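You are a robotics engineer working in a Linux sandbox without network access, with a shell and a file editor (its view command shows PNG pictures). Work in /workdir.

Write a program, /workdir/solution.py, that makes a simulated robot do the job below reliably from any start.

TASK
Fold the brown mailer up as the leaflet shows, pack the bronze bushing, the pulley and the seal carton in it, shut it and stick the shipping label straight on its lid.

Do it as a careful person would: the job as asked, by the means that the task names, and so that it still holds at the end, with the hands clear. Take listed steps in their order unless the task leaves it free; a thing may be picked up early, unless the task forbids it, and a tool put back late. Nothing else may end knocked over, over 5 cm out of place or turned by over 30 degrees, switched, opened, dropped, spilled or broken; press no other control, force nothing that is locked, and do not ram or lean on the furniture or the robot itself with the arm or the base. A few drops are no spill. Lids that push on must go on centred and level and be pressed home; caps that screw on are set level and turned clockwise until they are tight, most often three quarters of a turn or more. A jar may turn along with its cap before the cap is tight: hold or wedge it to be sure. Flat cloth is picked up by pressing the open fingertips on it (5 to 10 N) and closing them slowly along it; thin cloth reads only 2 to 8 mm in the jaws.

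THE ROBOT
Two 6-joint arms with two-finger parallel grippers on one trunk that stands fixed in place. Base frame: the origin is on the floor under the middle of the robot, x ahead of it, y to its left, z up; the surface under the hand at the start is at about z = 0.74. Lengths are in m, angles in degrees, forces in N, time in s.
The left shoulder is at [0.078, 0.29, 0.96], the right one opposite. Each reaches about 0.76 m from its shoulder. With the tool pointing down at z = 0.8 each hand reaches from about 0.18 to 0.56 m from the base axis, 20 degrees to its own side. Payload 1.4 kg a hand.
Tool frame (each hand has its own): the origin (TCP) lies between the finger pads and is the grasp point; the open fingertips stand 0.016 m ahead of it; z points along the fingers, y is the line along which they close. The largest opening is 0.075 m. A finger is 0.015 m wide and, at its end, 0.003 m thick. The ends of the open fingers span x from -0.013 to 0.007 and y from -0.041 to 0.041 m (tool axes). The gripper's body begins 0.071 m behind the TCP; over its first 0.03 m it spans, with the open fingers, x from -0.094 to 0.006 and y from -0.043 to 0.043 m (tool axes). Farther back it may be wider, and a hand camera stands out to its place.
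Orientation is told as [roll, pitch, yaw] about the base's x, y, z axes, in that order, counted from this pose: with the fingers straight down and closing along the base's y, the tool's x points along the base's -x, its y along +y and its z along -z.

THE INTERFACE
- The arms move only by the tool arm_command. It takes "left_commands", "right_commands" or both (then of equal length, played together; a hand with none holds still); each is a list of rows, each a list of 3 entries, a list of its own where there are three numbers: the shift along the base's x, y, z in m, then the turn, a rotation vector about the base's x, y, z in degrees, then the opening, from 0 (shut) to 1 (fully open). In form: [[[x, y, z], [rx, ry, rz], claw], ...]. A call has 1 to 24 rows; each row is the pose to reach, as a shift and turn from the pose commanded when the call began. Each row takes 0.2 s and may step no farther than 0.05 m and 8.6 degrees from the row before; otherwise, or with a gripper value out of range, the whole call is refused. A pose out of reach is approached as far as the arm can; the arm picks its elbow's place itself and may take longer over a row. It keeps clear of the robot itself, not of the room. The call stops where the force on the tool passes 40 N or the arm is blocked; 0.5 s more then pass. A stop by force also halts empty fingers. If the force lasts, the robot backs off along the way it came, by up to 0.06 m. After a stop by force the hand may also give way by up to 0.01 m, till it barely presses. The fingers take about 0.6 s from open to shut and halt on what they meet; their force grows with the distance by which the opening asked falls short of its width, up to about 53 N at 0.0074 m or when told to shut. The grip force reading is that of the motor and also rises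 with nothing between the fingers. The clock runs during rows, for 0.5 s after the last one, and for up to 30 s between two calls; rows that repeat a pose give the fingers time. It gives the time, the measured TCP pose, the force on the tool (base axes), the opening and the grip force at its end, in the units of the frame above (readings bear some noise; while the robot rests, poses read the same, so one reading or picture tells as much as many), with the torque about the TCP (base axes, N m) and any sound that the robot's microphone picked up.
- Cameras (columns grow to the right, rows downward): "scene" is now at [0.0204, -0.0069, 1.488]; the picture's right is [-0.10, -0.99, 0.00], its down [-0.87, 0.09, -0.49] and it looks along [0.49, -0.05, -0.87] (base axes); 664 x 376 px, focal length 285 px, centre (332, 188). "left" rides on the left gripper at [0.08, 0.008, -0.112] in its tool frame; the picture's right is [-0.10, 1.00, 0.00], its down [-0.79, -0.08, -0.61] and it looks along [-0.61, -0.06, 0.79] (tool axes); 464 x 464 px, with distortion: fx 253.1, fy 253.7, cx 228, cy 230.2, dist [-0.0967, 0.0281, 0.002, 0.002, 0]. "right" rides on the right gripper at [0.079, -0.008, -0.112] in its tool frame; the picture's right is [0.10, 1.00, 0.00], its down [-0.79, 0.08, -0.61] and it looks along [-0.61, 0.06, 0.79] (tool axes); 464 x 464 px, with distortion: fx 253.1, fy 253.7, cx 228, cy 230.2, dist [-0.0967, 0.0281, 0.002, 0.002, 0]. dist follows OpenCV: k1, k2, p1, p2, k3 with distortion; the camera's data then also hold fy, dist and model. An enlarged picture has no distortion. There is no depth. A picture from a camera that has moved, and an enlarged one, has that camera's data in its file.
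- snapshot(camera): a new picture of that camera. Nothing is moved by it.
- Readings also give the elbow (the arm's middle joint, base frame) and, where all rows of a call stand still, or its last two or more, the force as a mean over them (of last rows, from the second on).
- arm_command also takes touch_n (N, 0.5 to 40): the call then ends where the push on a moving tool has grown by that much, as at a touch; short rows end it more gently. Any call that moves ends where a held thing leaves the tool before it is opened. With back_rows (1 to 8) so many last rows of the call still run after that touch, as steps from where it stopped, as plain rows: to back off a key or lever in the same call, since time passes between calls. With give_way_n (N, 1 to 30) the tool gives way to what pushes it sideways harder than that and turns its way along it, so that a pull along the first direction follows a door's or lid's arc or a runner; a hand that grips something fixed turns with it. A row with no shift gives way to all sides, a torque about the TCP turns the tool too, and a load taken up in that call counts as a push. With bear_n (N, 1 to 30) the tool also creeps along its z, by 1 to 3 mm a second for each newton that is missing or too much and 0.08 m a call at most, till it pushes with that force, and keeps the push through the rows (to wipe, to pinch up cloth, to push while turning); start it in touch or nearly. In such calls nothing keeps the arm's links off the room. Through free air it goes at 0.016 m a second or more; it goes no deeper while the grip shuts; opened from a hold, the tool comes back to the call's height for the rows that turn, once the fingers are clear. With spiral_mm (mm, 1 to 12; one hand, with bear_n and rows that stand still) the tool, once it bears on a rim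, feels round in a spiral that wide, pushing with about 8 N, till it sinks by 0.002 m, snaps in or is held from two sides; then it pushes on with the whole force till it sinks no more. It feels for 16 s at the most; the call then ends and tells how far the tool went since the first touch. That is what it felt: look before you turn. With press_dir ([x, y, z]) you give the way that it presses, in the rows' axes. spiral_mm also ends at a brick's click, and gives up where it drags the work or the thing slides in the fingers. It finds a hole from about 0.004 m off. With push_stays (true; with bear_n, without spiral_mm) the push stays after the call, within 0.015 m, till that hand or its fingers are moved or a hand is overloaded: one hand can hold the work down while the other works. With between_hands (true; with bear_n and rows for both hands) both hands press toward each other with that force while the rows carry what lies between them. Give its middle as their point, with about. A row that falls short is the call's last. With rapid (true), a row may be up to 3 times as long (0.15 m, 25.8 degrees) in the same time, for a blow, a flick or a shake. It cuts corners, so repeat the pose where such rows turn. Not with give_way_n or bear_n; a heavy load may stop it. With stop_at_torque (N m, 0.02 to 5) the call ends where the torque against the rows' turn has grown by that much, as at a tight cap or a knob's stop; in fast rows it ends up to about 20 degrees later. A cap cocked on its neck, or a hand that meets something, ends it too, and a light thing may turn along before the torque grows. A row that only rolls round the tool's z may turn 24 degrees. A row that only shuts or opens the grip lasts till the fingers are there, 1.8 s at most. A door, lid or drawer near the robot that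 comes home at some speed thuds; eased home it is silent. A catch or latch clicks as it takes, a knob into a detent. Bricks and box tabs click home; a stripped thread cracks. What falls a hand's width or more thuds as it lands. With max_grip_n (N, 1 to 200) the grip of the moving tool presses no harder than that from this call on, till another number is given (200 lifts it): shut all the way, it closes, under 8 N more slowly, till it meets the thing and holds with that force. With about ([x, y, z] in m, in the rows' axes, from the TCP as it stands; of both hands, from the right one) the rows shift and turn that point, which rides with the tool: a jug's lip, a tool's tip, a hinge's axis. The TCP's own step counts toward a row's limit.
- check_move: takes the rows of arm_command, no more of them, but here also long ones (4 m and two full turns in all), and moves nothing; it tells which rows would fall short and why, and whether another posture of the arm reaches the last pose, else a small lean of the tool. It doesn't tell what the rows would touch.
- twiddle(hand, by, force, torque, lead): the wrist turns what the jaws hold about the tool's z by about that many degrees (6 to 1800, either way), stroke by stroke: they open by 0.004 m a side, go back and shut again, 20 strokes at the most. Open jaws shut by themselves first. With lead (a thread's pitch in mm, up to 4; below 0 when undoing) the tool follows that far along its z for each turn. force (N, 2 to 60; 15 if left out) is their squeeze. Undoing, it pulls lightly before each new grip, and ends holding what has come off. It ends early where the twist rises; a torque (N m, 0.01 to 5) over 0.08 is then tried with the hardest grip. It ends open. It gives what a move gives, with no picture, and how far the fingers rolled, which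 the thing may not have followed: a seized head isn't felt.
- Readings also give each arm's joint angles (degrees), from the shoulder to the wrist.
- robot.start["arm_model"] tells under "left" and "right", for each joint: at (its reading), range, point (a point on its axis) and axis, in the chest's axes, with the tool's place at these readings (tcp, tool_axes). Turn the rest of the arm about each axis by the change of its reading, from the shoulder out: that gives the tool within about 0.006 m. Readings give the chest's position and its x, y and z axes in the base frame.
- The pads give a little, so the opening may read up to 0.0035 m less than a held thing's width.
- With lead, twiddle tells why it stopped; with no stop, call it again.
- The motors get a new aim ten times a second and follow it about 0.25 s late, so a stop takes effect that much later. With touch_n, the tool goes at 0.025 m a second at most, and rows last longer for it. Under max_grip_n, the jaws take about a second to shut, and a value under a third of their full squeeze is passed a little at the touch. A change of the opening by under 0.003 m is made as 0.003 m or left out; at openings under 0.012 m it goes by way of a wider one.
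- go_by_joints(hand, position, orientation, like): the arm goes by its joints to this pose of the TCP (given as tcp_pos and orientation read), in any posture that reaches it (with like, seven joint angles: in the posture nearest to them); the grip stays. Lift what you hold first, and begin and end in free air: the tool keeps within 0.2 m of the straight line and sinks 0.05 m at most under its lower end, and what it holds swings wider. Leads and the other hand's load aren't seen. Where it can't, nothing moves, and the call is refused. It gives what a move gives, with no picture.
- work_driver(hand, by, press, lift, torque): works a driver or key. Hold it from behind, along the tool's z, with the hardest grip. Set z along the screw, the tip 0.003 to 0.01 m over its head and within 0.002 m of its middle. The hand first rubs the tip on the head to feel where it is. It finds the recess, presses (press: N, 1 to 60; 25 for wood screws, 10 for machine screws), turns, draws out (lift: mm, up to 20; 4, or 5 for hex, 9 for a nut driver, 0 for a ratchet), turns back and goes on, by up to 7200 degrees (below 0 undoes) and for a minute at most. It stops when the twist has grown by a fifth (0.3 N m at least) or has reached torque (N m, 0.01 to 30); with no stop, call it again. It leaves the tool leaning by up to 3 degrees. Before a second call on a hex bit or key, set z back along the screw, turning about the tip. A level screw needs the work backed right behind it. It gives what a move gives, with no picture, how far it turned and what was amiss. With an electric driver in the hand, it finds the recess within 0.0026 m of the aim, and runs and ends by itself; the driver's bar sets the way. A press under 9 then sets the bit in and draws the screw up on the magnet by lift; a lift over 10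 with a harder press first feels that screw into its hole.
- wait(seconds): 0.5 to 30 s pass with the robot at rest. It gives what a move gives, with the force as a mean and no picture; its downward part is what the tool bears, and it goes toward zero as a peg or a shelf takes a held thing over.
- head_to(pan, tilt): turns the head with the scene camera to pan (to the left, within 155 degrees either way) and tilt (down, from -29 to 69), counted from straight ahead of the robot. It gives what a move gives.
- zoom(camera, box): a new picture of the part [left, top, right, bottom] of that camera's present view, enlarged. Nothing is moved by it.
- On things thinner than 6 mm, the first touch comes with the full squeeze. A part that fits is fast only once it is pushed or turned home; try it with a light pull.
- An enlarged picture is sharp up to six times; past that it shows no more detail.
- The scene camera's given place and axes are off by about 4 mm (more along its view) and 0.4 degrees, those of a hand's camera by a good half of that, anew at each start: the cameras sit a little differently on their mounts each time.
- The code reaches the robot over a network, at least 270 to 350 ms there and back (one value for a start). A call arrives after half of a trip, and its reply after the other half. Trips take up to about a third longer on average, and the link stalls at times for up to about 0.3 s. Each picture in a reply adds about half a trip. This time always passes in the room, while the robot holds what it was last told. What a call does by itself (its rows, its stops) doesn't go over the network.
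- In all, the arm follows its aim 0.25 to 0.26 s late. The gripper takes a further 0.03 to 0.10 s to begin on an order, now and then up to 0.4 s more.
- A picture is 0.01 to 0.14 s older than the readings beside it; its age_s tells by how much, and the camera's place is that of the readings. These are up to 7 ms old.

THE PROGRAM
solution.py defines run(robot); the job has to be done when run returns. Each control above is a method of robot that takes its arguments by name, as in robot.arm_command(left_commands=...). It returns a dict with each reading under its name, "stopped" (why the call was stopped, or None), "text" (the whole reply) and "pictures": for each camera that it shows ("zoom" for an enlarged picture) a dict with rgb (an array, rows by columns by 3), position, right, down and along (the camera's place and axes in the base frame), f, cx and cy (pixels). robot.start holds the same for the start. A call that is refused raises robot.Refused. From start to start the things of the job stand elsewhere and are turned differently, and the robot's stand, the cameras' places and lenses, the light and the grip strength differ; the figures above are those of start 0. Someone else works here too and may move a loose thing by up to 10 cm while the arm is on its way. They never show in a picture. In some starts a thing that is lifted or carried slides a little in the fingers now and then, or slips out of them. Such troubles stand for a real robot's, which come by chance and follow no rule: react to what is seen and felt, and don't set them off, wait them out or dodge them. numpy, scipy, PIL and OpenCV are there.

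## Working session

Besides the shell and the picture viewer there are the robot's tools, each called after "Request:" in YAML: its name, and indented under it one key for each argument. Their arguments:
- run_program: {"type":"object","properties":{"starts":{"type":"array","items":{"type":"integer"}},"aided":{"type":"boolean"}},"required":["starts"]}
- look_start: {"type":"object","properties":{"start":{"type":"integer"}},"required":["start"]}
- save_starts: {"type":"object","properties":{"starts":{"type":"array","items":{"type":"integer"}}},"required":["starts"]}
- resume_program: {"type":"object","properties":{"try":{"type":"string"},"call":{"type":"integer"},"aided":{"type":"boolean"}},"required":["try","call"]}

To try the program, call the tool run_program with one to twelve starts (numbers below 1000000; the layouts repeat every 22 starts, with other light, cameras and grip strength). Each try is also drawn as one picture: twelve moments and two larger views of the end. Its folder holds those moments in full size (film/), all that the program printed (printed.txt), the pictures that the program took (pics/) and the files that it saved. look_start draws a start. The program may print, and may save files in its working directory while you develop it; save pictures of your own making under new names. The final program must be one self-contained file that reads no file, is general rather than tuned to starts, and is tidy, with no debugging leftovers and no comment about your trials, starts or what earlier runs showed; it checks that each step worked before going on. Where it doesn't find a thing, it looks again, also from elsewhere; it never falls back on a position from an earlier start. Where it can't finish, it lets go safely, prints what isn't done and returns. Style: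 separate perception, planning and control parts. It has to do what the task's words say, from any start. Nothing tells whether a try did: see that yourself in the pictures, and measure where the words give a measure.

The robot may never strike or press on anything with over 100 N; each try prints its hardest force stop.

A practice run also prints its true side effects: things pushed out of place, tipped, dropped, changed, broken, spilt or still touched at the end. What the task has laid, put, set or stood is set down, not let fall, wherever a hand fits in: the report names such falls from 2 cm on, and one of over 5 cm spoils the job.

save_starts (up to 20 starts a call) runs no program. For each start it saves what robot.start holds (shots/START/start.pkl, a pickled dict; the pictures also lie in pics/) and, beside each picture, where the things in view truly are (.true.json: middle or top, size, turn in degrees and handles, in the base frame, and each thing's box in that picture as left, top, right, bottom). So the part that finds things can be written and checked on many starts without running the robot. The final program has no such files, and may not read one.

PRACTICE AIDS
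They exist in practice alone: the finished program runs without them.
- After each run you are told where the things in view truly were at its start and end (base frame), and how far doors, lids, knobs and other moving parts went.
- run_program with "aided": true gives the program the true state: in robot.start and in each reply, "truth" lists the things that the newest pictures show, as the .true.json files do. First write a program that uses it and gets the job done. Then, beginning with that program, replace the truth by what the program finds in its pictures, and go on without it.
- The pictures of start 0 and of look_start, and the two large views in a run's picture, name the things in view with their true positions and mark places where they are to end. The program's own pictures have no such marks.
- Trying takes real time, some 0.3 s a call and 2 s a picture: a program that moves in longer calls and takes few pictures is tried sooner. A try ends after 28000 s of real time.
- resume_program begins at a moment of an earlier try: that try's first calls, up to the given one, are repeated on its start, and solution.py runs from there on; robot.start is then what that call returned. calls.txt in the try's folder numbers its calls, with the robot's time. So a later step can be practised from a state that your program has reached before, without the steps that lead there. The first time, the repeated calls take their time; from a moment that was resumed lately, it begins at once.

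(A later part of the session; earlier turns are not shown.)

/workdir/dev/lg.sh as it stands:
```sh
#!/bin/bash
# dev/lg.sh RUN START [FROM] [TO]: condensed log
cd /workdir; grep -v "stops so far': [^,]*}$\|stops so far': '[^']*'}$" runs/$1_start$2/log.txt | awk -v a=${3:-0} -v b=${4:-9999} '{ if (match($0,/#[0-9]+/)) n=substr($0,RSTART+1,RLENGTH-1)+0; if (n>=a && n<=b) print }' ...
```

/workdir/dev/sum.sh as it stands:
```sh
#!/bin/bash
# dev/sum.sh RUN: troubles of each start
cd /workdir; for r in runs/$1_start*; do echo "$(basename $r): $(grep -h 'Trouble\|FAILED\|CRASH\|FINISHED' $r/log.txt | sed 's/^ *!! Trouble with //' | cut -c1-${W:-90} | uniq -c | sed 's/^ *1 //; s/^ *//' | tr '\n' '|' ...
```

Request:
run_program:
  starts: [224,225,226,227,230,232,233,234,237,238,241,242]
  aided: true

```text
start 224: the program ran to its end; ended at 2083 s after 870 calls; force stops 0; side effects: none; picture: runs/120_start224/film.png
truly, at the start (base frame, m): brown mailer middle [0.361, 0.098, 0.741], turned -127.0 degrees; bronze bushing middle [0.416, 0.391, 0.749], turned 8.0 degrees; brown mailer inside top [0.364, 0.095, 0.743], turned -127.0 degrees; pulley middle [0.605, 0.334, 0.748], turned 37.0 degrees; seal carton middle [0.317, 0.54, 0.748], turned 86.0 degrees; shipping label middle [0.507, -0.196, 0.815], turned -69.0 degrees; brown mailer right outer wall middle [0.286, -0.003, 0.741], turned to -0.0 degrees (shut 90.0, open 0.0); brown mailer right wall top middle [0.265, -0.031, 0.741], turned to -0.0 degrees (shut 90.0, open 0.0); brown mailer right inner wall middle [0.245, -0.058, 0.741], turned to -0.0 degrees (shut 90.0, open 0.0); brown mailer right front ear middle [0.228, 0.056, 0.741], turned to -0.0 degrees (shut 90.0,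 open 0.0); brown mailer right back ear middle [0.359, -0.041, 0.741], turned to 0.0 degrees (shut 90.0, open 0.0); brown mailer front wall middle [0.294, 0.147, 0.741], turned to 0.0 degrees (shut 90.0, open 0.0); brown mailer back wall middle [0.427, 0.048, 0.741], turned to -0.0 degrees (shut 90.0, open 0.0); brown mailer left front ear middle [0.363, 0.236, 0.741], turned to -0.0 degrees (shut 90.0, open 0.0); brown mailer right lid wing middle [0.429, -0.085, 0.741], turned to 0.0 degrees (shut 90.0, open 0.0); brown mailer lid middle [0.492, -0.001, 0.741], turned to -0.0 degrees (shut 90.0, open 0.0)
truly, at the end (base frame, m): brown mailer middle [0.407, 0.026, 0.741], turned -96.0 degrees; bronze bushing middle [0.408, 0.083, 0.752], turned 13.0 degrees; shipping label middle [0.411, 0.004, 0.804], turned -97.0 degrees; brown mailer left wall top middle [0.417, 0.116, 0.805], turned to 81.3 degrees (shut 90.0, open 0.0)
truly, parts that move: brown mailer right outer wall turns from 90 (shut) to 0 (open) degrees: -0 at the start, -0.1 to 90.6 on the way, 89.6 at the end; brown mailer right wall top turns from 90 (shut) to 0 (open) degrees: -0 at the start, -0 to 98.7 on the way, 81.2 at the end; brown mailer right inner wall turns from 90 (shut) to 0 (open) degrees: -0 at the start, -0 to 109.6 on the way, 98 at the end; brown mailer right front ear turns from 90 (shut) to 0 (open) degrees: -0 at the start, -77.9 to 172 on the way, 89.5 at the end; brown mailer right back ear turns from 90 (shut) to 0 (open) degrees: 0 at the start, -67.3 to 172 on the way, 89.5 at the end; brown mailer front wall turns from 90 (shut) to 0 (open) degrees: 0 at the start, 0 to 162.7 on the way, 89.2 at the end; brown mailer back wall turns from 90 (shut) to 0 (open) degrees: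 -0 at the start, -0 to 157.7 on the way, 91.2 at the end; brown mailer left front ear turns from 90 (shut) to 0 (open) degrees: -0 at the start, -77.9 to 172 on the way, 89.5 at the end

start 225: the program ran to its end; ended at 1950 s after 842 calls; force stops 0; side effects: none; picture: runs/120_start225/film.png
truly, at the start (base frame, m): brown mailer middle [0.353, 0.16, 0.741], turned -91.0 degrees; bronze bushing middle [0.293, 0.471, 0.749], turned 61.0 degrees; brown mailer inside top [0.357, 0.16, 0.743], turned -91.0 degrees; pulley middle [0.457, 0.446, 0.748], turned 45.0 degrees; seal carton middle [0.604, 0.356, 0.748], turned 109.0 degrees; shipping label middle [0.375, -0.267, 0.815], turned -94.0 degrees; label feeder middle [0.423, -0.27, 0.777], turned -94.0 degrees; brown mailer left inner wall middle [0.358, 0.354, 0.741], turned to -0.0 degrees (shut 90.0, open 0.0); brown mailer left wall top middle [0.357, 0.32, 0.741], turned to -0.0 degrees (shut 90.0, open 0.0); brown mailer left front ear middle [0.274, 0.275, 0.741], turned to -0.0 degrees (shut 90.0, open 0.0); brown mailer left outer wall middle [0.356, 0.285, 0.741], turned to -0.0 degrees (shut 90.0, open 0.0); brown mailer left back ear middle [0.437, 0.271, 0.741], turned to 0.0 degrees (shut 90.0, open 0.0); brown mailer front wall middle [0.27, 0.162, 0.741], turned to 0.0 degrees (shut 90.0, open 0.0); brown mailer left lid wing middle [0.52, 0.261, 0.741], turned to 0.0 degrees (shut 90.0, open 0.0); brown mailer back wall middle [0.436, 0.158, 0.741], turned to -0.0 degrees (shut 90.0, open 0.0); brown mailer right inner wall middle [0.348, -0.034, 0.741], turned to -0.0 degrees (shut 90.0, open 0.0)
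truly, at the end (base frame, m): brown mailer middle [0.405, 0.03, 0.741], turned -90.0 degrees; bronze bushing middle [0.431, 0.086, 0.761], turned 38.0 degrees; shipping label middle [0.406, 0.006, 0.804], turned -90.0 degrees; label feeder middle [0.423, -0.27, 0.777], turned -94.0 degrees; brown mailer left wall top middle [0.405, 0.12, 0.805], turned to 80.8 degrees (shut 90.0, open 0.0); brown mailer left outer wall middle [0.405, 0.123, 0.773], turned to 89.6 degrees (shut 90.0, open 0.0)
truly, parts that move: brown mailer left inner wall turns from 90 (shut) to 0 (open) degrees: -0 at the start, -0 to 111 on the way, 98.5 at the end; brown mailer left wall top turns from 90 (shut) to 0 (open) degrees: -0 at the start, -0.3 to 98.5 on the way, 80.8 at the end; brown mailer left front ear turns from 90 (shut) to 0 (open) degrees: -0 at the start, -78 to 172 on the way, 89.5 at the end; brown mailer left outer wall turns from 90 (shut) to 0 (open) degrees: -0 at the start, -0.1 to 90.6 on the way, 89.6 at the end; brown mailer left back ear turns from 90 (shut) to 0 (open) degrees: 0 at the start, -62.7 to 172 on the way, 89.5 at the end; brown mailer front wall turns from 90 (shut) to 0 (open) degrees: 0 at the start, 0 to 162.8 on the way, 89.3 at the end; brown mailer left lid wing turns from 90 (shut) to 0 (open) degrees: 0 at the start, 0 to 172 on the way, 93.4 at the end; brown mailer back wall turns from 90 (shut) to 0 (open) degrees: -0 at the start, -0.1 to 157.5 on the way, 91.2 at the end

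start 226: the program ran to its end; ended at 2216 s after 963 calls; force stops 1, the hardest at 40 N; side effects: none; picture: runs/120_start226/film.png
truly, at the start (base frame, m): brown mailer middle [0.545, 0.021, 0.741], turned 80.0 degrees; bronze bushing middle [0.336, 0.26, 0.749], turned -6.0 degrees; brown mailer inside top [0.541, 0.022, 0.743], turned 80.0 degrees; pulley middle [0.624, 0.361, 0.748], turned 3.0 degrees; seal carton middle [0.437, 0.252, 0.748], turned 59.0 degrees; shipping label middle [0.448, -0.389, 0.815], turned -59.0 degrees; brown mailer right lid wing middle [0.401, 0.153, 0.741], turned to 0.0 degrees (shut 90.0, open 0.0); brown mailer left lid wing middle [0.365, -0.054, 0.741], turned to 0.0 degrees (shut 90.0, open 0.0); brown mailer tuck flap middle [0.307, 0.063, 0.741], turned to -0.0 degrees (shut 90.0, open 0.0); brown mailer lid middle [0.383, 0.049, 0.741], turned to -0.0 degrees (shut 90.0, open 0.0); brown mailer right back ear middle [0.484, 0.146, 0.741], turned to 0.0 degrees (shut 90.0, open 0.0); brown mailer left back ear middle [0.446, -0.076, 0.741], turned to 0.0 degrees (shut 90.0, open 0.0); brown mailer back wall middle [0.463, 0.036, 0.741], turned to -0.0 degrees (shut 90.0, open 0.0); brown mailer right wall top middle [0.572, 0.179, 0.741], turned to -0.0 degrees (shut 90.0, open 0.0); brown mailer right outer wall middle [0.566, 0.145, 0.741], turned to -0.0 degrees (shut 90.0, open 0.0); brown mailer right inner wall middle [0.578, 0.212, 0.741], turned to -0.0 degrees (shut 90.0, open 0.0)
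truly, at the end (base frame, m): brown mailer middle [0.409, 0.035, 0.741], turned -86.0 degrees; bronze bushing middle [0.421, 0.084, 0.752], turned 31.0 degrees; shipping label middle [0.41, 0.013, 0.804], turned -87.0 degrees; label feeder middle [0.489, -0.365, 0.777], turned -59.0 degrees; brown mailer left wall top middle [0.403, 0.125, 0.805], turned to 80.4 degrees (shut 90.0, open 0.0); brown mailer left outer wall middle [0.403, 0.128, 0.773], turned to 89.6 degrees (shut 90.0, open 0.0)
truly, parts that move: brown mailer right lid wing turns from 90 (shut) to 0 (open) degrees: 0 at the start, 0 to 172 on the way, 97 at the end; brown mailer left lid wing turns from 90 (shut) to 0 (open) degrees: 0 at the start, 0 to 172 on the way, 97.2 at the end; brown mailer tuck flap turns from 90 (shut) to 0 (open) degrees: -0 at the start, -0 to 134.2 on the way, 88.1 at the end; brown mailer lid turns from 90 (shut) to 0 (open) degrees: -0 at the start, -63.9 to 91.5 on the way, 91.5 at the end; brown mailer right back ear turns from 90 (shut) to 0 (open) degrees: 0 at the start, -37.3 to 172 on the way, 89.5 at the end; brown mailer left back ear turns from 90 (shut) to 0 (open) degrees: 0 at the start, -64.6 to 172 on the way, 89.5 at the end; brown mailer back wall turns from 90 (shut) to 0 (open) degrees: -0 at the start, -0.1 to 157.8 on the way, 91.1 at the end; brown mailer right wall top turns from 90 (shut) to 0 (open) degrees: -0 at the start, -1 to 98 on the way, 81.1 at the end

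start 227: the program ran to its end; ended at 2140 s after 914 calls; force stops 0; side effects: none; picture: runs/120_start227/film.png
truly, at the start (base frame, m): brown mailer middle [0.376, -0.055, 0.742], turned -75.0 degrees; bronze bushing middle [0.508, 0.3, 0.749], turned -97.0 degrees; brown mailer inside top [0.38, -0.054, 0.743], turned -75.0 degrees; pulley middle [0.475, 0.395, 0.748], turned 72.0 degrees; seal carton middle [0.588, 0.158, 0.748], turned 143.0 degrees; shipping label middle [0.365, -0.341, 0.815], turned -98.0 degrees; brown mailer front wall middle [0.296, -0.077, 0.742], turned to -0.0 degrees (shut 90.0, open 0.0); brown mailer left inner wall middle [0.326, 0.132, 0.742], turned to 0.0 degrees (shut 90.0, open 0.0); brown mailer right front ear middle [0.326, -0.185, 0.742], turned to -0.0 degrees (shut 90.0, open 0.0); brown mailer left wall top middle [0.335, 0.099, 0.742], turned to 0.0 degrees (shut 90.0, open 0.0); brown mailer left outer wall middle [0.344, 0.066, 0.742], turned to -0.0 degrees (shut 90.0, open 0.0); brown mailer right outer wall middle [0.408, -0.176, 0.742], turned to 0.0 degrees (shut 90.0, open 0.0); brown mailer left back ear middle [0.426, 0.075, 0.742], turned to 0.0 degrees (shut 90.0, open 0.0); brown mailer right wall top middle [0.417, -0.21, 0.742], turned to -0.0 degrees (shut 90.0, open 0.0); brown mailer left front ear middle [0.268, 0.033, 0.742], turned to -0.0 degrees (shut 90.0, open 0.0); brown mailer back wall middle [0.456, -0.034, 0.741], turned to 0.0 degrees (shut 90.0, open 0.0)
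truly, at the end (base frame, m): brown mailer middle [0.406, 0.036, 0.741], turned -92.0 degrees; bronze bushing middle [0.405, 0.088, 0.752], turned -98.0 degrees; shipping label middle [0.411, 0.015, 0.804], turned -93.0 degrees; label feeder middle [0.412, -0.348, 0.777], turned -98.0 degrees; brown mailer left wall top middle [0.409, 0.127, 0.805], turned to 81.8 degrees (shut 90.0, open 0.0); brown mailer left outer wall middle [0.409, 0.13, 0.773], turned to 89.6 degrees (shut 90.0, open 0.0)
truly, parts that move: brown mailer front wall turns from 90 (shut) to 0 (open) degrees: -0 at the start, -0 to 163.2 on the way, 89.2 at the end; brown mailer left inner wall turns from 90 (shut) to 0 (open) degrees: 0 at the start, 0 to 110.6 on the way, 97.4 at the end; brown mailer right front ear turns from 90 (shut) to 0 (open) degrees: -0 at the start, -78.8 to 172 on the way, 89.5 at the end; brown mailer left wall top turns from 90 (shut) to 0 (open) degrees: 0 at the start, -0.6 to 98.7 on the way, 81.8 at the end; brown mailer left outer wall turns from 90 (shut) to 0 (open) degrees: -0 at the start, -0.1 to 90.6 on the way, 89.6 at the end; brown mailer right outer wall turns from 90 (shut) to 0 (open) degrees: 0 at the start, -0.1 to 90.6 on the way, 89.6 at the end; brown mailer left back ear turns from 90 (shut) to 0 (open) degrees: 0 at the start, -70.9 to 172 on the way, 89.5 at the end; brown mailer right wall top turns from 90 (shut) to 0 (open) degrees: -0 at the start, -1 to 98.1 on the way, 81.1 at the end

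start 230: the program ran to its end; ended at 2109 s after 904 calls; force stops 0; side effects: none; picture: runs/120_start230/film.png
truly, at the start (base frame, m): brown mailer middle [0.492, 0.094, 0.741], turned -76.0 degrees; bronze bushing middle [0.465, 0.484, 0.749], turned 74.0 degrees; brown mailer inside top [0.496, 0.095, 0.743], turned -76.0 degrees; pulley middle [0.456, 0.389, 0.748], turned -90.0 degrees; seal carton middle [0.572, 0.316, 0.748], turned 110.0 degrees; shipping label middle [0.572, -0.244, 0.815], turned -80.0 degrees; brown mailer front wall middle [0.412, 0.073, 0.741], turned to 0.0 degrees (shut 90.0, open 0.0); brown mailer right front ear middle [0.441, -0.036, 0.741], turned to -0.0 degrees (shut 90.0, open 0.0); brown mailer left front ear middle [0.385, 0.182, 0.741], turned to -0.0 degrees (shut 90.0, open 0.0); brown mailer right outer wall middle [0.523, -0.028, 0.741], turned to -0.0 degrees (shut 90.0, open 0.0); brown mailer right wall top middle [0.532, -0.061, 0.741], turned to -0.0 degrees (shut 90.0, open 0.0); brown mailer right inner wall middle [0.54, -0.094, 0.741], turned to -0.0 degrees (shut 90.0, open 0.0); brown mailer left outer wall middle [0.461, 0.215, 0.741], turned to -0.0 degrees (shut 90.0, open 0.0); brown mailer left wall top middle [0.453, 0.248, 0.741], turned to -0.0 degrees (shut 90.0, open 0.0); brown mailer back wall middle [0.573, 0.114, 0.741], turned to -0.0 degrees (shut 90.0, open 0.0); brown mailer right back ear middle [0.599, 0.005, 0.741], turned to 0.0 degrees (shut 90.0, open 0.0)
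truly, at the end (base frame, m): brown mailer middle [0.411, 0.029, 0.741], turned -94.0 degrees; bronze bushing middle [0.422, 0.078, 0.752], turned 67.0 degrees; shipping label middle [0.413, 0.006, 0.804], turned -95.0 degrees; brown mailer left wall top middle [0.417, 0.119, 0.805], turned to 82.2 degrees (shut 90.0, open 0.0)
truly, parts that move: brown mailer front wall turns from 90 (shut) to 0 (open) degrees: 0 at the start, 0 to 162.9 on the way, 89.2 at the end; brown mailer right front ear turns from 90 (shut) to 0 (open) degrees: -0 at the start, -78.5 to 172 on the way, 89.5 at the end; brown mailer left front ear turns from 90 (shut) to 0 (open) degrees: -0 at the start, -78.5 to 172 on the way, 89.5 at the end; brown mailer right outer wall turns from 90 (shut) to 0 (open) degrees: -0 at the start, -0.1 to 90.6 on the way, 89.6 at the end; brown mailer right wall top turns from 90 (shut) to 0 (open) degrees: -0 at the start, -0 to 98.1 on the way, 81.3 at the end; brown mailer right inner wall turns from 90 (shut) to 0 (open) degrees: -0 at the start, -0.1 to 111 on the way, 98 at the end; brown mailer left outer wall turns from 90 (shut) to 0 (open) degrees: -0 at the start, -0.1 to 90.6 on the way, 89.6 at the end; brown mailer left wall top turns from 90 (shut) to 0 (open) degrees: -0 at the start, -0.5 to 98.3 on the way, 82.2 at the end

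start 232: the program ran to its end; ended at 2332 s after 983 calls; force stops 0; side effects: none; picture: runs/120_start232/film.png
truly, at the start (base frame, m): brown mailer middle [0.36, -0.036, 0.741], turned 145.0 degrees; bronze bushing middle [0.378, 0.181, 0.749], turned 32.0 degrees; brown mailer inside top [0.357, -0.039, 0.743], turned 145.0 degrees; pulley middle [0.43, 0.25, 0.748], turned -78.0 degrees; seal carton middle [0.493, 0.109, 0.748], turned 172.0 degrees; shipping label middle [0.379, -0.43, 0.815], turned -58.0 degrees; brown mailer lid middle [0.265, -0.17, 0.741], turned to -0.0 degrees (shut 90.0, open 0.0); brown mailer back wall middle [0.312, -0.104, 0.741], turned to -0.0 degrees (shut 90.0, open 0.0); brown mailer left lid wing middle [0.351, -0.23, 0.741], turned to 0.0 degrees (shut 90.0, open 0.0); brown mailer tuck flap middle [0.22, -0.234, 0.741], turned to -0.0 degrees (shut 90.0, open 0.0); brown mailer left back ear middle [0.405, -0.167, 0.741], turned to 0.0 degrees (shut 90.0, open 0.0); brown mailer right lid wing middle [0.179, -0.109, 0.741], turned to 0.0 degrees (shut 90.0, open 0.0); brown mailer right back ear middle [0.221, -0.037, 0.741], turned to 0.0 degrees (shut 90.0, open 0.0); brown mailer left outer wall middle [0.462, -0.107, 0.741], turned to -0.0 degrees (shut 90.0, open 0.0); brown mailer right outer wall middle [0.257, 0.036, 0.741], turned to -0.0 degrees (shut 90.0, open 0.0); brown mailer left wall top middle [0.491, -0.127, 0.741], turned to -0.0 degrees (shut 90.0, open 0.0)
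truly, at the end (base frame, m): brown mailer middle [0.416, 0.029, 0.741], turned -90.0 degrees; bronze bushing middle [0.416, 0.078, 0.752], turned 62.0 degrees; shipping label middle [0.417, 0.009, 0.804], turned -90.0 degrees; label feeder middle [0.42, -0.405, 0.777], turned -58.0 degrees; brown mailer left wall top middle [0.416, 0.12, 0.805], turned to 82.8 degrees (shut 90.0, open 0.0)
truly, parts that move: brown mailer lid turns from 90 (shut) to 0 (open) degrees: -0 at the start, -67.6 to 91.5 on the way, 91.5 at the end; brown mailer back wall turns from 90 (shut) to 0 (open) degrees: -0 at the start, -0 to 158 on the way, 91.2 at the end; brown mailer left lid wing turns from 90 (shut) to 0 (open) degrees: 0 at the start, 0 to 172 on the way, 94.9 at the end; brown mailer tuck flap turns from 90 (shut) to 0 (open) degrees: -0 at the start, -0 to 137.4 on the way, 88.1 at the end; brown mailer left back ear turns from 90 (shut) to 0 (open) degrees: 0 at the start, -68.2 to 172 on the way, 89.5 at the end; brown mailer right lid wing turns from 90 (shut) to 0 (open) degrees: 0 at the start, -0.6 to 172 on the way, 94.9 at the end; brown mailer right back ear turns from 90 (shut) to 0 (open) degrees: 0 at the start, -68.2 to 172 on the way, 89.5 at the end; brown mailer left outer wall turns from 90 (shut) to 0 (open) degrees: -0 at the start, -0.1 to 90.5 on the way, 89.6 at the end

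start 233: the program ran to its end; ended at 2139 s after 933 calls; force stops 0; side effects: none; picture: runs/120_start233/film.png
truly, at the start (base frame, m): brown mailer middle [0.472, -0.017, 0.741], turned -102.0 degrees; bronze bushing middle [0.622, 0.334, 0.749], turned 112.0 degrees; brown mailer inside top [0.476, -0.018, 0.743], turned -102.0 degrees; pulley middle [0.439, 0.241, 0.748], turned 146.0 degrees; seal carton middle [0.596, 0.231, 0.748], turned -82.0 degrees; shipping label middle [0.499, -0.423, 0.815], turned -94.0 degrees; brown mailer right front ear middle [0.368, -0.109, 0.741], turned to -0.0 degrees (shut 90.0, open 0.0); brown mailer front wall middle [0.391, 0.001, 0.741], turned to 0.0 degrees (shut 90.0, open 0.0); brown mailer right outer wall middle [0.445, -0.139, 0.741], turned to -0.0 degrees (shut 90.0, open 0.0); brown mailer right wall top middle [0.438, -0.173, 0.741], turned to -0.0 degrees (shut 90.0, open 0.0); brown mailer right inner wall middle [0.43, -0.206, 0.741], turned to -0.0 degrees (shut 90.0, open 0.0); brown mailer left front ear middle [0.417, 0.11, 0.741], turned to -0.0 degrees (shut 90.0, open 0.0); brown mailer right back ear middle [0.527, -0.145, 0.741], turned to 0.0 degrees (shut 90.0, open 0.0); brown mailer back wall middle [0.553, -0.035, 0.741], turned to -0.0 degrees (shut 90.0, open 0.0); brown mailer left outer wall middle [0.499, 0.105, 0.741], turned to -0.0 degrees (shut 90.0, open 0.0); brown mailer left wall top middle [0.507, 0.139, 0.741], turned to -0.0 degrees (shut 90.0, open 0.0)
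truly, at the end (base frame, m): brown mailer middle [0.404, 0.037, 0.741], turned -94.0 degrees; bronze bushing middle [0.404, 0.089, 0.752], turned 77.0 degrees; shipping label middle [0.407, 0.012, 0.804], turned -95.0 degrees; label feeder middle [0.547, -0.427, 0.777], turned -94.0 degrees; brown mailer left wall top middle [0.409, 0.127, 0.805], turned to 80.2 degrees (shut 90.0, open 0.0); brown mailer left outer wall middle [0.409, 0.13, 0.773], turned to 89.6 degrees (shut 90.0, open 0.0)
truly, parts that move: brown mailer right front ear turns from 90 (shut) to 0 (open) degrees: -0 at the start, -78.5 to 172 on the way, 89.5 at the end; brown mailer front wall turns from 90 (shut) to 0 (open) degrees: 0 at the start, 0 to 162.9 on the way, 89.2 at the end; brown mailer right outer wall turns from 90 (shut) to 0 (open) degrees: -0 at the start, -0.1 to 90.9 on the way, 89.6 at the end; brown mailer right wall top turns from 90 (shut) to 0 (open) degrees: -0 at the start, -0.9 to 96.2 on the way, 82.3 at the end; brown mailer right inner wall turns from 90 (shut) to 0 (open) degrees: -0 at the start, -0 to 110.3 on the way, 97 at the end; brown mailer left front ear turns from 90 (shut) to 0 (open) degrees: -0 at the start, -78.5 to 172 on the way, 89.5 at the end; brown mailer right back ear turns from 90 (shut) to 0 (open) degrees: 0 at the start, -68.5 to 172 on the way, 89.5 at the end; brown mailer back wall turns from 90 (shut) to 0 (open) degrees: -0 at the start, -0.5 to 158.1 on the way, 91.2 at the end

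start 234: the program ran to its end; ended at 2153 s after 922 calls; force stops 0; side effects: none; picture: runs/120_start234/film.png
truly, at the start (base frame, m): brown mailer middle [0.425, -0.04, 0.741], turned -87.0 degrees; bronze bushing middle [0.616, 0.253, 0.749], turned 130.0 degrees; brown mailer inside top [0.429, -0.04, 0.743], turned -87.0 degrees; pulley middle [0.391, 0.333, 0.748], turned -80.0 degrees; seal carton middle [0.477, 0.256, 0.748], turned 62.0 degrees; shipping label middle [0.513, -0.358, 0.815], turned -93.0 degrees; brown mailer right inner wall middle [0.435, -0.233, 0.741], turned to -0.0 degrees (shut 90.0, open 0.0); label feeder middle [0.561, -0.36, 0.777], turned -93.0 degrees; brown mailer right wall top middle [0.433, -0.2, 0.741], turned to -0.0 degrees (shut 90.0, open 0.0); brown mailer right front ear middle [0.349, -0.157, 0.741], turned to -0.0 degrees (shut 90.0, open 0.0); brown mailer right outer wall middle [0.432, -0.165, 0.741], turned to -0.0 degrees (shut 90.0, open 0.0); brown mailer left inner wall middle [0.414, 0.154, 0.741], turned to -0.0 degrees (shut 90.0, open 0.0)
truly, at the end (base frame, m): brown mailer middle [0.414, 0.026, 0.741], turned -95.0 degrees; bronze bushing middle [0.413, 0.079, 0.752], turned 122.0 degrees; shipping label middle [0.415, 0.002, 0.804], turned -96.0 degrees; label feeder middle [0.561, -0.36, 0.777], turned -93.0 degrees; brown mailer left wall top middle [0.421, 0.116, 0.805], turned to 81.4 degrees (shut 90.0, open 0.0)
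truly, parts that move: brown mailer right inner wall turns from 90 (shut) to 0 (open) degrees: -0 at the start, -0.1 to 107.2 on the way, 96.5 at the end; brown mailer right wall top turns from 90 (shut) to 0 (open) degrees: -0 at the start, -0.5 to 95 on the way, 82.8 at the end; brown mailer right front ear turns from 90 (shut) to 0 (open) degrees: -0 at the start, -78.5 to 172 on the way, 89.5 at the end; brown mailer right outer wall turns from 90 (shut) to 0 (open) degrees: -0 at the start, -0.5 to 90.9 on the way, 89.6 at the end; brown mailer left inner wall turns from 90 (shut) to 0 (open) degrees: -0 at the start, -0.1 to 110.2 on the way, 97.9 at the end; brown mailer left wall top turns from 90 (shut) to 0 (open) degrees: -0 at the start, -0.2 to 98.6 on the way, 81.4 at the end; brown mailer left front ear turns from 90 (shut) to 0 (open) degrees: -0 at the start, -78.5 to 172 on the way, 89.5 at the end; brown mailer left outer wall turns from 90 (shut) to 0 (open) degrees: -0 at the start, -0.1 to 90.6 on the way, 89.6 at the end

start 237: the program ran to its end; ended at 2162 s after 927 calls; force stops 0; side effects: none; picture: runs/120_start237/film.png
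truly, at the start (base frame, m): brown mailer middle [0.355, 0.072, 0.741], turned -90.0 degrees; bronze bushing middle [0.327, 0.325, 0.749], turned 34.0 degrees; brown mailer inside top [0.359, 0.072, 0.743], turned -90.0 degrees; pulley middle [0.621, 0.294, 0.748], turned -5.0 degrees; seal carton middle [0.551, 0.303, 0.748], turned -72.0 degrees; shipping label middle [0.571, -0.268, 0.815], turned -58.0 degrees; brown mailer right front ear middle [0.273, -0.041, 0.741], turned to -0.0 degrees (shut 90.0, open 0.0); brown mailer left wall top middle [0.354, 0.231, 0.741], turned to -0.0 degrees (shut 90.0, open 0.0); brown mailer left outer wall middle [0.354, 0.197, 0.741], turned to -0.0 degrees (shut 90.0, open 0.0); brown mailer left inner wall middle [0.354, 0.265, 0.741], turned to -0.0 degrees (shut 90.0, open 0.0); brown mailer left front ear middle [0.273, 0.184, 0.741], turned to -0.0 degrees (shut 90.0, open 0.0); brown mailer right outer wall middle [0.355, -0.053, 0.741], turned to -0.0 degrees (shut 90.0, open 0.0); brown mailer right wall top middle [0.355, -0.088, 0.741], turned to -0.0 degrees (shut 90.0, open 0.0); brown mailer right inner wall middle [0.355, -0.122, 0.741], turned to -0.0 degrees (shut 90.0, open 0.0); brown mailer front wall middle [0.272, 0.071, 0.741], turned to -0.0 degrees (shut 90.0, open 0.0); brown mailer left back ear middle [0.436, 0.184, 0.741], turned to 0.0 degrees (shut 90.0, open 0.0)
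truly, at the end (base frame, m): brown mailer middle [0.398, 0.034, 0.741], turned -91.0 degrees; bronze bushing middle [0.415, 0.085, 0.752], turned 55.0 degrees; shipping label middle [0.405, 0.013, 0.804], turned -91.0 degrees; brown mailer left wall top middle [0.4, 0.124, 0.805], turned to 81.4 degrees (shut 90.0, open 0.0); brown mailer left outer wall middle [0.4, 0.127, 0.773], turned to 89.6 degrees (shut 90.0, open 0.0); brown mailer left inner wall middle [0.4, 0.12, 0.775], turned to 97.9 degrees (shut 90.0, open 0.0)
truly, parts that move: brown mailer right front ear turns from 90 (shut) to 0 (open) degrees: -0 at the start, -78.8 to 172 on the way, 89.5 at the end; brown mailer left wall top turns from 90 (shut) to 0 (open) degrees: -0 at the start, -0.6 to 98.7 on the way, 81.4 at the end; brown mailer left outer wall turns from 90 (shut) to 0 (open) degrees: -0 at the start, -0.1 to 90.6 on the way, 89.6 at the end; brown mailer left inner wall turns from 90 (shut) to 0 (open) degrees: -0 at the start, -0 to 107.6 on the way, 97.9 at the end; brown mailer left front ear turns from 90 (shut) to 0 (open) degrees: -0 at the start, -78.8 to 172 on the way, 89.5 at the end; brown mailer right outer wall turns from 90 (shut) to 0 (open) degrees: -0 at the start, -1.1 to 90.6 on the way, 89.6 at the end; brown mailer right wall top turns from 90 (shut) to 0 (open) degrees: -0 at the start, -3.9 to 98.1 on the way, 81.1 at the end; brown mailer right inner wall turns from 90 (shut) to 0 (open) degrees: -0 at the start, -0 to 110.5 on the way, 98.2 at the end

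start 238: the program ran to its end; ended at 2000 s after 847 calls; force stops 0; side effects: none; picture: runs/120_start238/film.png
truly, at the start (base frame, m): brown mailer middle [0.447, 0.017, 0.741], turned -79.0 degrees; bronze bushing middle [0.427, 0.408, 0.749], turned 124.0 degrees; brown mailer inside top [0.451, 0.018, 0.743], turned -79.0 degrees; pulley middle [0.53, 0.365, 0.748], turned 5.0 degrees; seal carton middle [0.561, 0.281, 0.748], turned -6.0 degrees; shipping label middle [0.589, -0.223, 0.815], turned -109.0 degrees; brown mailer right inner wall middle [0.485, -0.173, 0.741], turned to -0.0 degrees (shut 90.0, open 0.0); brown mailer right front ear middle [0.389, -0.109, 0.741], turned to -0.0 degrees (shut 90.0, open 0.0); brown mailer right wall top middle [0.478, -0.14, 0.741], turned to -0.0 degrees (shut 90.0, open 0.0); brown mailer right outer wall middle [0.471, -0.106, 0.741], turned to -0.0 degrees (shut 90.0, open 0.0); label feeder middle [0.634, -0.239, 0.777], turned -109.0 degrees
truly, at the end (base frame, m): brown mailer middle [0.402, 0.031, 0.741], turned -90.0 degrees; bronze bushing middle [0.42, 0.082, 0.752], turned 133.0 degrees; shipping label middle [0.408, 0.007, 0.804], turned -88.0 degrees; brown mailer left wall top middle [0.403, 0.122, 0.805], turned to 82.2 degrees (shut 90.0, open 0.0); brown mailer left front ear middle [0.373, 0.121, 0.772], turned to 89.5 degrees (shut 90.0, open 0.0); brown mailer left outer wall middle [0.403, 0.125, 0.773], turned to 89.6 degrees (shut 90.0, open 0.0)
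truly, parts that move: brown mailer right inner wall turns from 90 (shut) to 0 (open) degrees: -0 at the start, -0 to 110.9 on the way, 98.4 at the end; brown mailer right front ear turns from 90 (shut) to 0 (open) degrees: -0 at the start, -47.3 to 172 on the way, 89.5 at the end; brown mailer right wall top turns from 90 (shut) to 0 (open) degrees: -0 at the start, -0 to 98.5 on the way, 80.8 at the end; brown mailer right outer wall turns from 90 (shut) to 0 (open) degrees: -0 at the start, -0.1 to 90.6 on the way, 89.6 at the end; brown mailer left inner wall turns from 90 (shut) to 0 (open) degrees: -0 at the start, -0.2 to 110.2 on the way, 97.1 at the end; brown mailer left wall top turns from 90 (shut) to 0 (open) degrees: -0 at the start, -0.4 to 98.5 on the way, 82.2 at the end; brown mailer left front ear turns from 90 (shut) to 0 (open) degrees: -0 at the start, -47.3 to 172 on the way, 89.5 at the end; brown mailer left outer wall turns from 90 (shut) to 0 (open) degrees: -0 at the start, -0.1 to 90.6 on the way, 89.6 at the end

start 241: the program ran to its end; ended at 2286 s after 975 calls; force stops 1, the hardest at 40 N; side effects: none; picture: runs/120_start241/film.png
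truly, at the start (base frame, m): brown mailer middle [0.494, -0.152, 0.741], turned 26.0 degrees; bronze bushing middle [0.505, 0.259, 0.749], turned 156.0 degrees; brown mailer inside top [0.493, -0.149, 0.743], turned 26.0 degrees; pulley middle [0.532, 0.158, 0.748], turned 57.0 degrees; seal carton middle [0.312, 0.337, 0.748], turned 2.0 degrees; shipping label middle [0.389, -0.375, 0.815], turned -84.0 degrees; brown mailer left back ear middle [0.357, -0.128, 0.741], turned to 0.0 degrees (shut 90.0, open 0.0); brown mailer left lid wing middle [0.328, -0.051, 0.741], turned to 0.0 degrees (shut 90.0, open 0.0); brown mailer left wall top middle [0.351, -0.222, 0.741], turned to -0.0 degrees (shut 90.0, open 0.0); brown mailer left outer wall middle [0.382, -0.207, 0.741], turned to -0.0 degrees (shut 90.0, open 0.0); brown mailer left inner wall middle [0.32, -0.237, 0.741], turned to -0.0 degrees (shut 90.0, open 0.0); brown mailer back wall middle [0.458, -0.078, 0.741], turned to -0.0 degrees (shut 90.0, open 0.0); brown mailer lid middle [0.422, -0.005, 0.741], turned to -0.0 degrees (shut 90.0, open 0.0); brown mailer tuck flap middle [0.388, 0.065, 0.741], turned to -0.0 degrees (shut 90.0, open 0.0); brown mailer left front ear middle [0.429, -0.275, 0.741], turned to -0.0 degrees (shut 90.0, open 0.0); brown mailer front wall middle [0.531, -0.227, 0.741], turned to 0.0 degrees (shut 90.0, open 0.0)
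truly, at the end (base frame, m): brown mailer middle [0.403, 0.034, 0.741], turned -86.0 degrees; bronze bushing middle [0.405, 0.084, 0.752], turned -179.0 degrees; shipping label middle [0.409, 0.012, 0.804], turned -87.0 degrees; label feeder middle [0.436, -0.37, 0.777], turned -84.0 degrees; brown mailer left wall top middle [0.397, 0.124, 0.805], turned to 81.1 degrees (shut 90.0, open 0.0); brown mailer left outer wall middle [0.397, 0.128, 0.773], turned to 89.6 degrees (shut 90.0, open 0.0); brown mailer left inner wall middle [0.397, 0.121, 0.775], turned to 98.2 degrees (shut 90.0, open 0.0)
truly, parts that move: brown mailer left back ear turns from 90 (shut) to 0 (open) degrees: 0 at the start, -70.2 to 172 on the way, 89.5 at the end; brown mailer left lid wing turns from 90 (shut) to 0 (open) degrees: 0 at the start, 0 to 172 on the way, 94.8 at the end; brown mailer left wall top turns from 90 (shut) to 0 (open) degrees: -0 at the start, -0.5 to 98.5 on the way, 81.1 at the end; brown mailer left outer wall turns from 90 (shut) to 0 (open) degrees: -0 at the start, -0.1 to 90.6 on the way, 89.6 at the end; brown mailer left inner wall turns from 90 (shut) to 0 (open) degrees: -0 at the start, -0 to 110 on the way, 98.2 at the end; brown mailer back wall turns from 90 (shut) to 0 (open) degrees: -0 at the start, -0 to 158.6 on the way, 91.1 at the end; brown mailer lid turns from 90 (shut) to 0 (open) degrees: -0 at the start, -63.8 to 91.5 on the way, 91.5 at the end; brown mailer tuck flap turns from 90 (shut) to 0 (open) degrees: -0 at the start, -0 to 134.5 on the way, 88.1 at the end

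start 242: the program ran to its end; ended at 2144 s after 910 calls; force stops 0; side effects: none; picture: runs/120_start242/film.png
truly, at the start (base frame, m): brown mailer middle [0.463, -0.066, 0.741], turned -105.0 degrees; bronze bushing middle [0.603, 0.104, 0.749], turned 174.0 degrees; brown mailer inside top [0.467, -0.067, 0.743], turned -105.0 degrees; pulley middle [0.301, 0.223, 0.748], turned 62.0 degrees; seal carton middle [0.385, 0.219, 0.748], turned -57.0 degrees; shipping label middle [0.402, -0.423, 0.815], turned -96.0 degrees; brown mailer right front ear middle [0.355, -0.153, 0.741], turned to -0.0 degrees (shut 90.0, open 0.0); brown mailer right outer wall middle [0.43, -0.187, 0.741], turned to -0.0 degrees (shut 90.0, open 0.0); brown mailer right wall top middle [0.421, -0.22, 0.741], turned to -0.0 degrees (shut 90.0, open 0.0); brown mailer right inner wall middle [0.412, -0.253, 0.741], turned to -0.0 degrees (shut 90.0, open 0.0); brown mailer front wall middle [0.383, -0.044, 0.741], turned to 0.0 degrees (shut 90.0, open 0.0); brown mailer right back ear middle [0.512, -0.196, 0.741], turned to 0.0 degrees (shut 90.0, open 0.0); brown mailer back wall middle [0.543, -0.088, 0.741], turned to -0.0 degrees (shut 90.0, open 0.0); brown mailer left front ear middle [0.414, 0.064, 0.741], turned to -0.0 degrees (shut 90.0, open 0.0); brown mailer right lid wing middle [0.594, -0.21, 0.741], turned to 0.0 degrees (shut 90.0, open 0.0); label feeder middle [0.449, -0.428, 0.777], turned -96.0 degrees
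truly, at the end (base frame, m): brown mailer middle [0.403, 0.03, 0.741], turned -87.0 degrees; bronze bushing middle [0.413, 0.084, 0.752], turned -119.0 degrees; shipping label middle [0.407, 0.01, 0.804], turned -87.0 degrees; label feeder middle [0.449, -0.428, 0.777], turned -96.0 degrees; brown mailer left wall top middle [0.399, 0.12, 0.805], turned to 80.4 degrees (shut 90.0, open 0.0); brown mailer left outer wall middle [0.399, 0.123, 0.773], turned to 89.6 degrees (shut 90.0, open 0.0)
truly, parts that move: brown mailer right front ear turns from 90 (shut) to 0 (open) degrees: -0 at the start, -78 to 172 on the way, 89.5 at the end; brown mailer right outer wall turns from 90 (shut) to 0 (open) degrees: -0 at the start, -0.1 to 90.6 on the way, 89.6 at the end; brown mailer right wall top turns from 90 (shut) to 0 (open) degrees: -0 at the start, -0 to 98 on the way, 81.5 at the end; brown mailer right inner wall turns from 90 (shut) to 0 (open) degrees: -0 at the start, -0 to 109.9 on the way, 97.8 at the end; brown mailer front wall turns from 90 (shut) to 0 (open) degrees: 0 at the start, 0 to 162.7 on the way, 89.3 at the end; brown mailer right back ear turns from 90 (shut) to 0 (open) degrees: 0 at the start, -71 to 171.9 on the way, 89.5 at the end; brown mailer back wall turns from 90 (shut) to 0 (open) degrees: -0 at the start, -0 to 158.8 on the way, 91.2 at the end; brown mailer left front ear turns from 90 (shut) to 0 (open) degrees: -0 at the start, -78 to 172 on the way, 89.5 at the end
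```

```bash
cd /workdir && cp -r src old/src_120 && bash dev/sum.sh 120 2>&1 | cut -c1-220 | head -120
```

```text
120_start224: FINISHED|
120_start225: FINISHED|
120_start226: setting the seal carton aside: the seal carton is not square in the grip|the front wall: stopped in row 5 (left hand): the force on the tool passed its limit at 40|FINISHED|
120_start227: setting the bronze bushing aside: the bronze bushing is not square in the grip|FINISHED|
120_start230: packing the bronze bushing: the bronze bushing is not square in the grip|FINISHED|
120_start232: setting the seal carton aside: the seal carton is not square in the grip|FINISHED|
120_start233: FINISHED|
120_start234: packing the bronze bushing: stopped in row 5 (left hand): the held thing left the tool; th|FINISHED|
120_start237: setting the pulley aside: the pulley is not square in the grip|FINISHED|
120_start238: FINISHED|
120_start241: setting the bronze bushing aside: stopped in row 6 (left hand): the held thing left the to|the right side wall: stopped in row 4 (left hand): the force on the tool passed its limit |FINISHED|
120_start242: setting the seal carton aside: the seal carton is not square in the grip|FINISHED|
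```

```bash
cd /workdir && cat dev/mk.py && wc -l src/*.py && ls
```

```text
"python3 dev/mk.py LAST_STEP [RUN MARK] : builds a logging solution.py;  python3 dev/mk.py final : the plain program"
import sys,glob,pickle
def plain(): return ''.join(open(f).read() for f in sorted(glob.glob('/workdir/src/*.py')))
def source(last): return plain()+open('/workdir/dev/wrap.py').read()+'LAST=%s\n'%last
def blob(run,mark):
    d=(glob.glob('/workdir/runs/%s'%run)+glob.glob('/workdir/runs/%s_*'%run))[0]; return d,pickle.load(open(d+'/marks.pkl','rb'))[mark]
if __name__=='__main__':
    s=plain() if sys.argv[1]=='final' else source(sys.argv[1])
    if len(sys.argv)>2:
        d,b=blob(*sys.argv[2:4]); s+='\nRESUME='+repr(b)+'\n'; print(d.split('/')[-1],'call',sys.argv[3])
    if len(sys.argv)>4: s+=open(sys.argv[4]).read()
    compile(s,'solution.py','exec'); open('/workdir/solution.py','w').write(s)
   251 src/10_base.py
   171 src/20_arm.py
   195 src/30_belief.py
   199 src/35_edges.py
   171 src/37_shape.py
   119 src/40_things.py
   289 src/50_rig.py
   148 src/55_eyes.py
   226 src/60_plans.py
   236 src/62_strokes.py
   583 src/64_folds.py
   137 src/66_hands.py
   677 src/70_steps.py
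  3402 total
dev
old
pics
runs
shots
solution.py
src
start0
tmp
```

```bash
cd /workdir && bash dev/lg.sh 120 225 | grep -n -i -E "pack|bushing|pulley|carton" | cut -c1-260 | head -50; ls runs/120_start225*
```

```text
5:#49 > setting the pulley aside
79:#670 == packing the parts (1922 s)
80:#670 > packing the seal carton
84:#695 > packing the pulley
87:#720 > packing the bronze bushing
calls.txt
film
film.png
log.txt
marks.pkl
pics
printed.txt
solution.py
trace.txt
views.pkl
```

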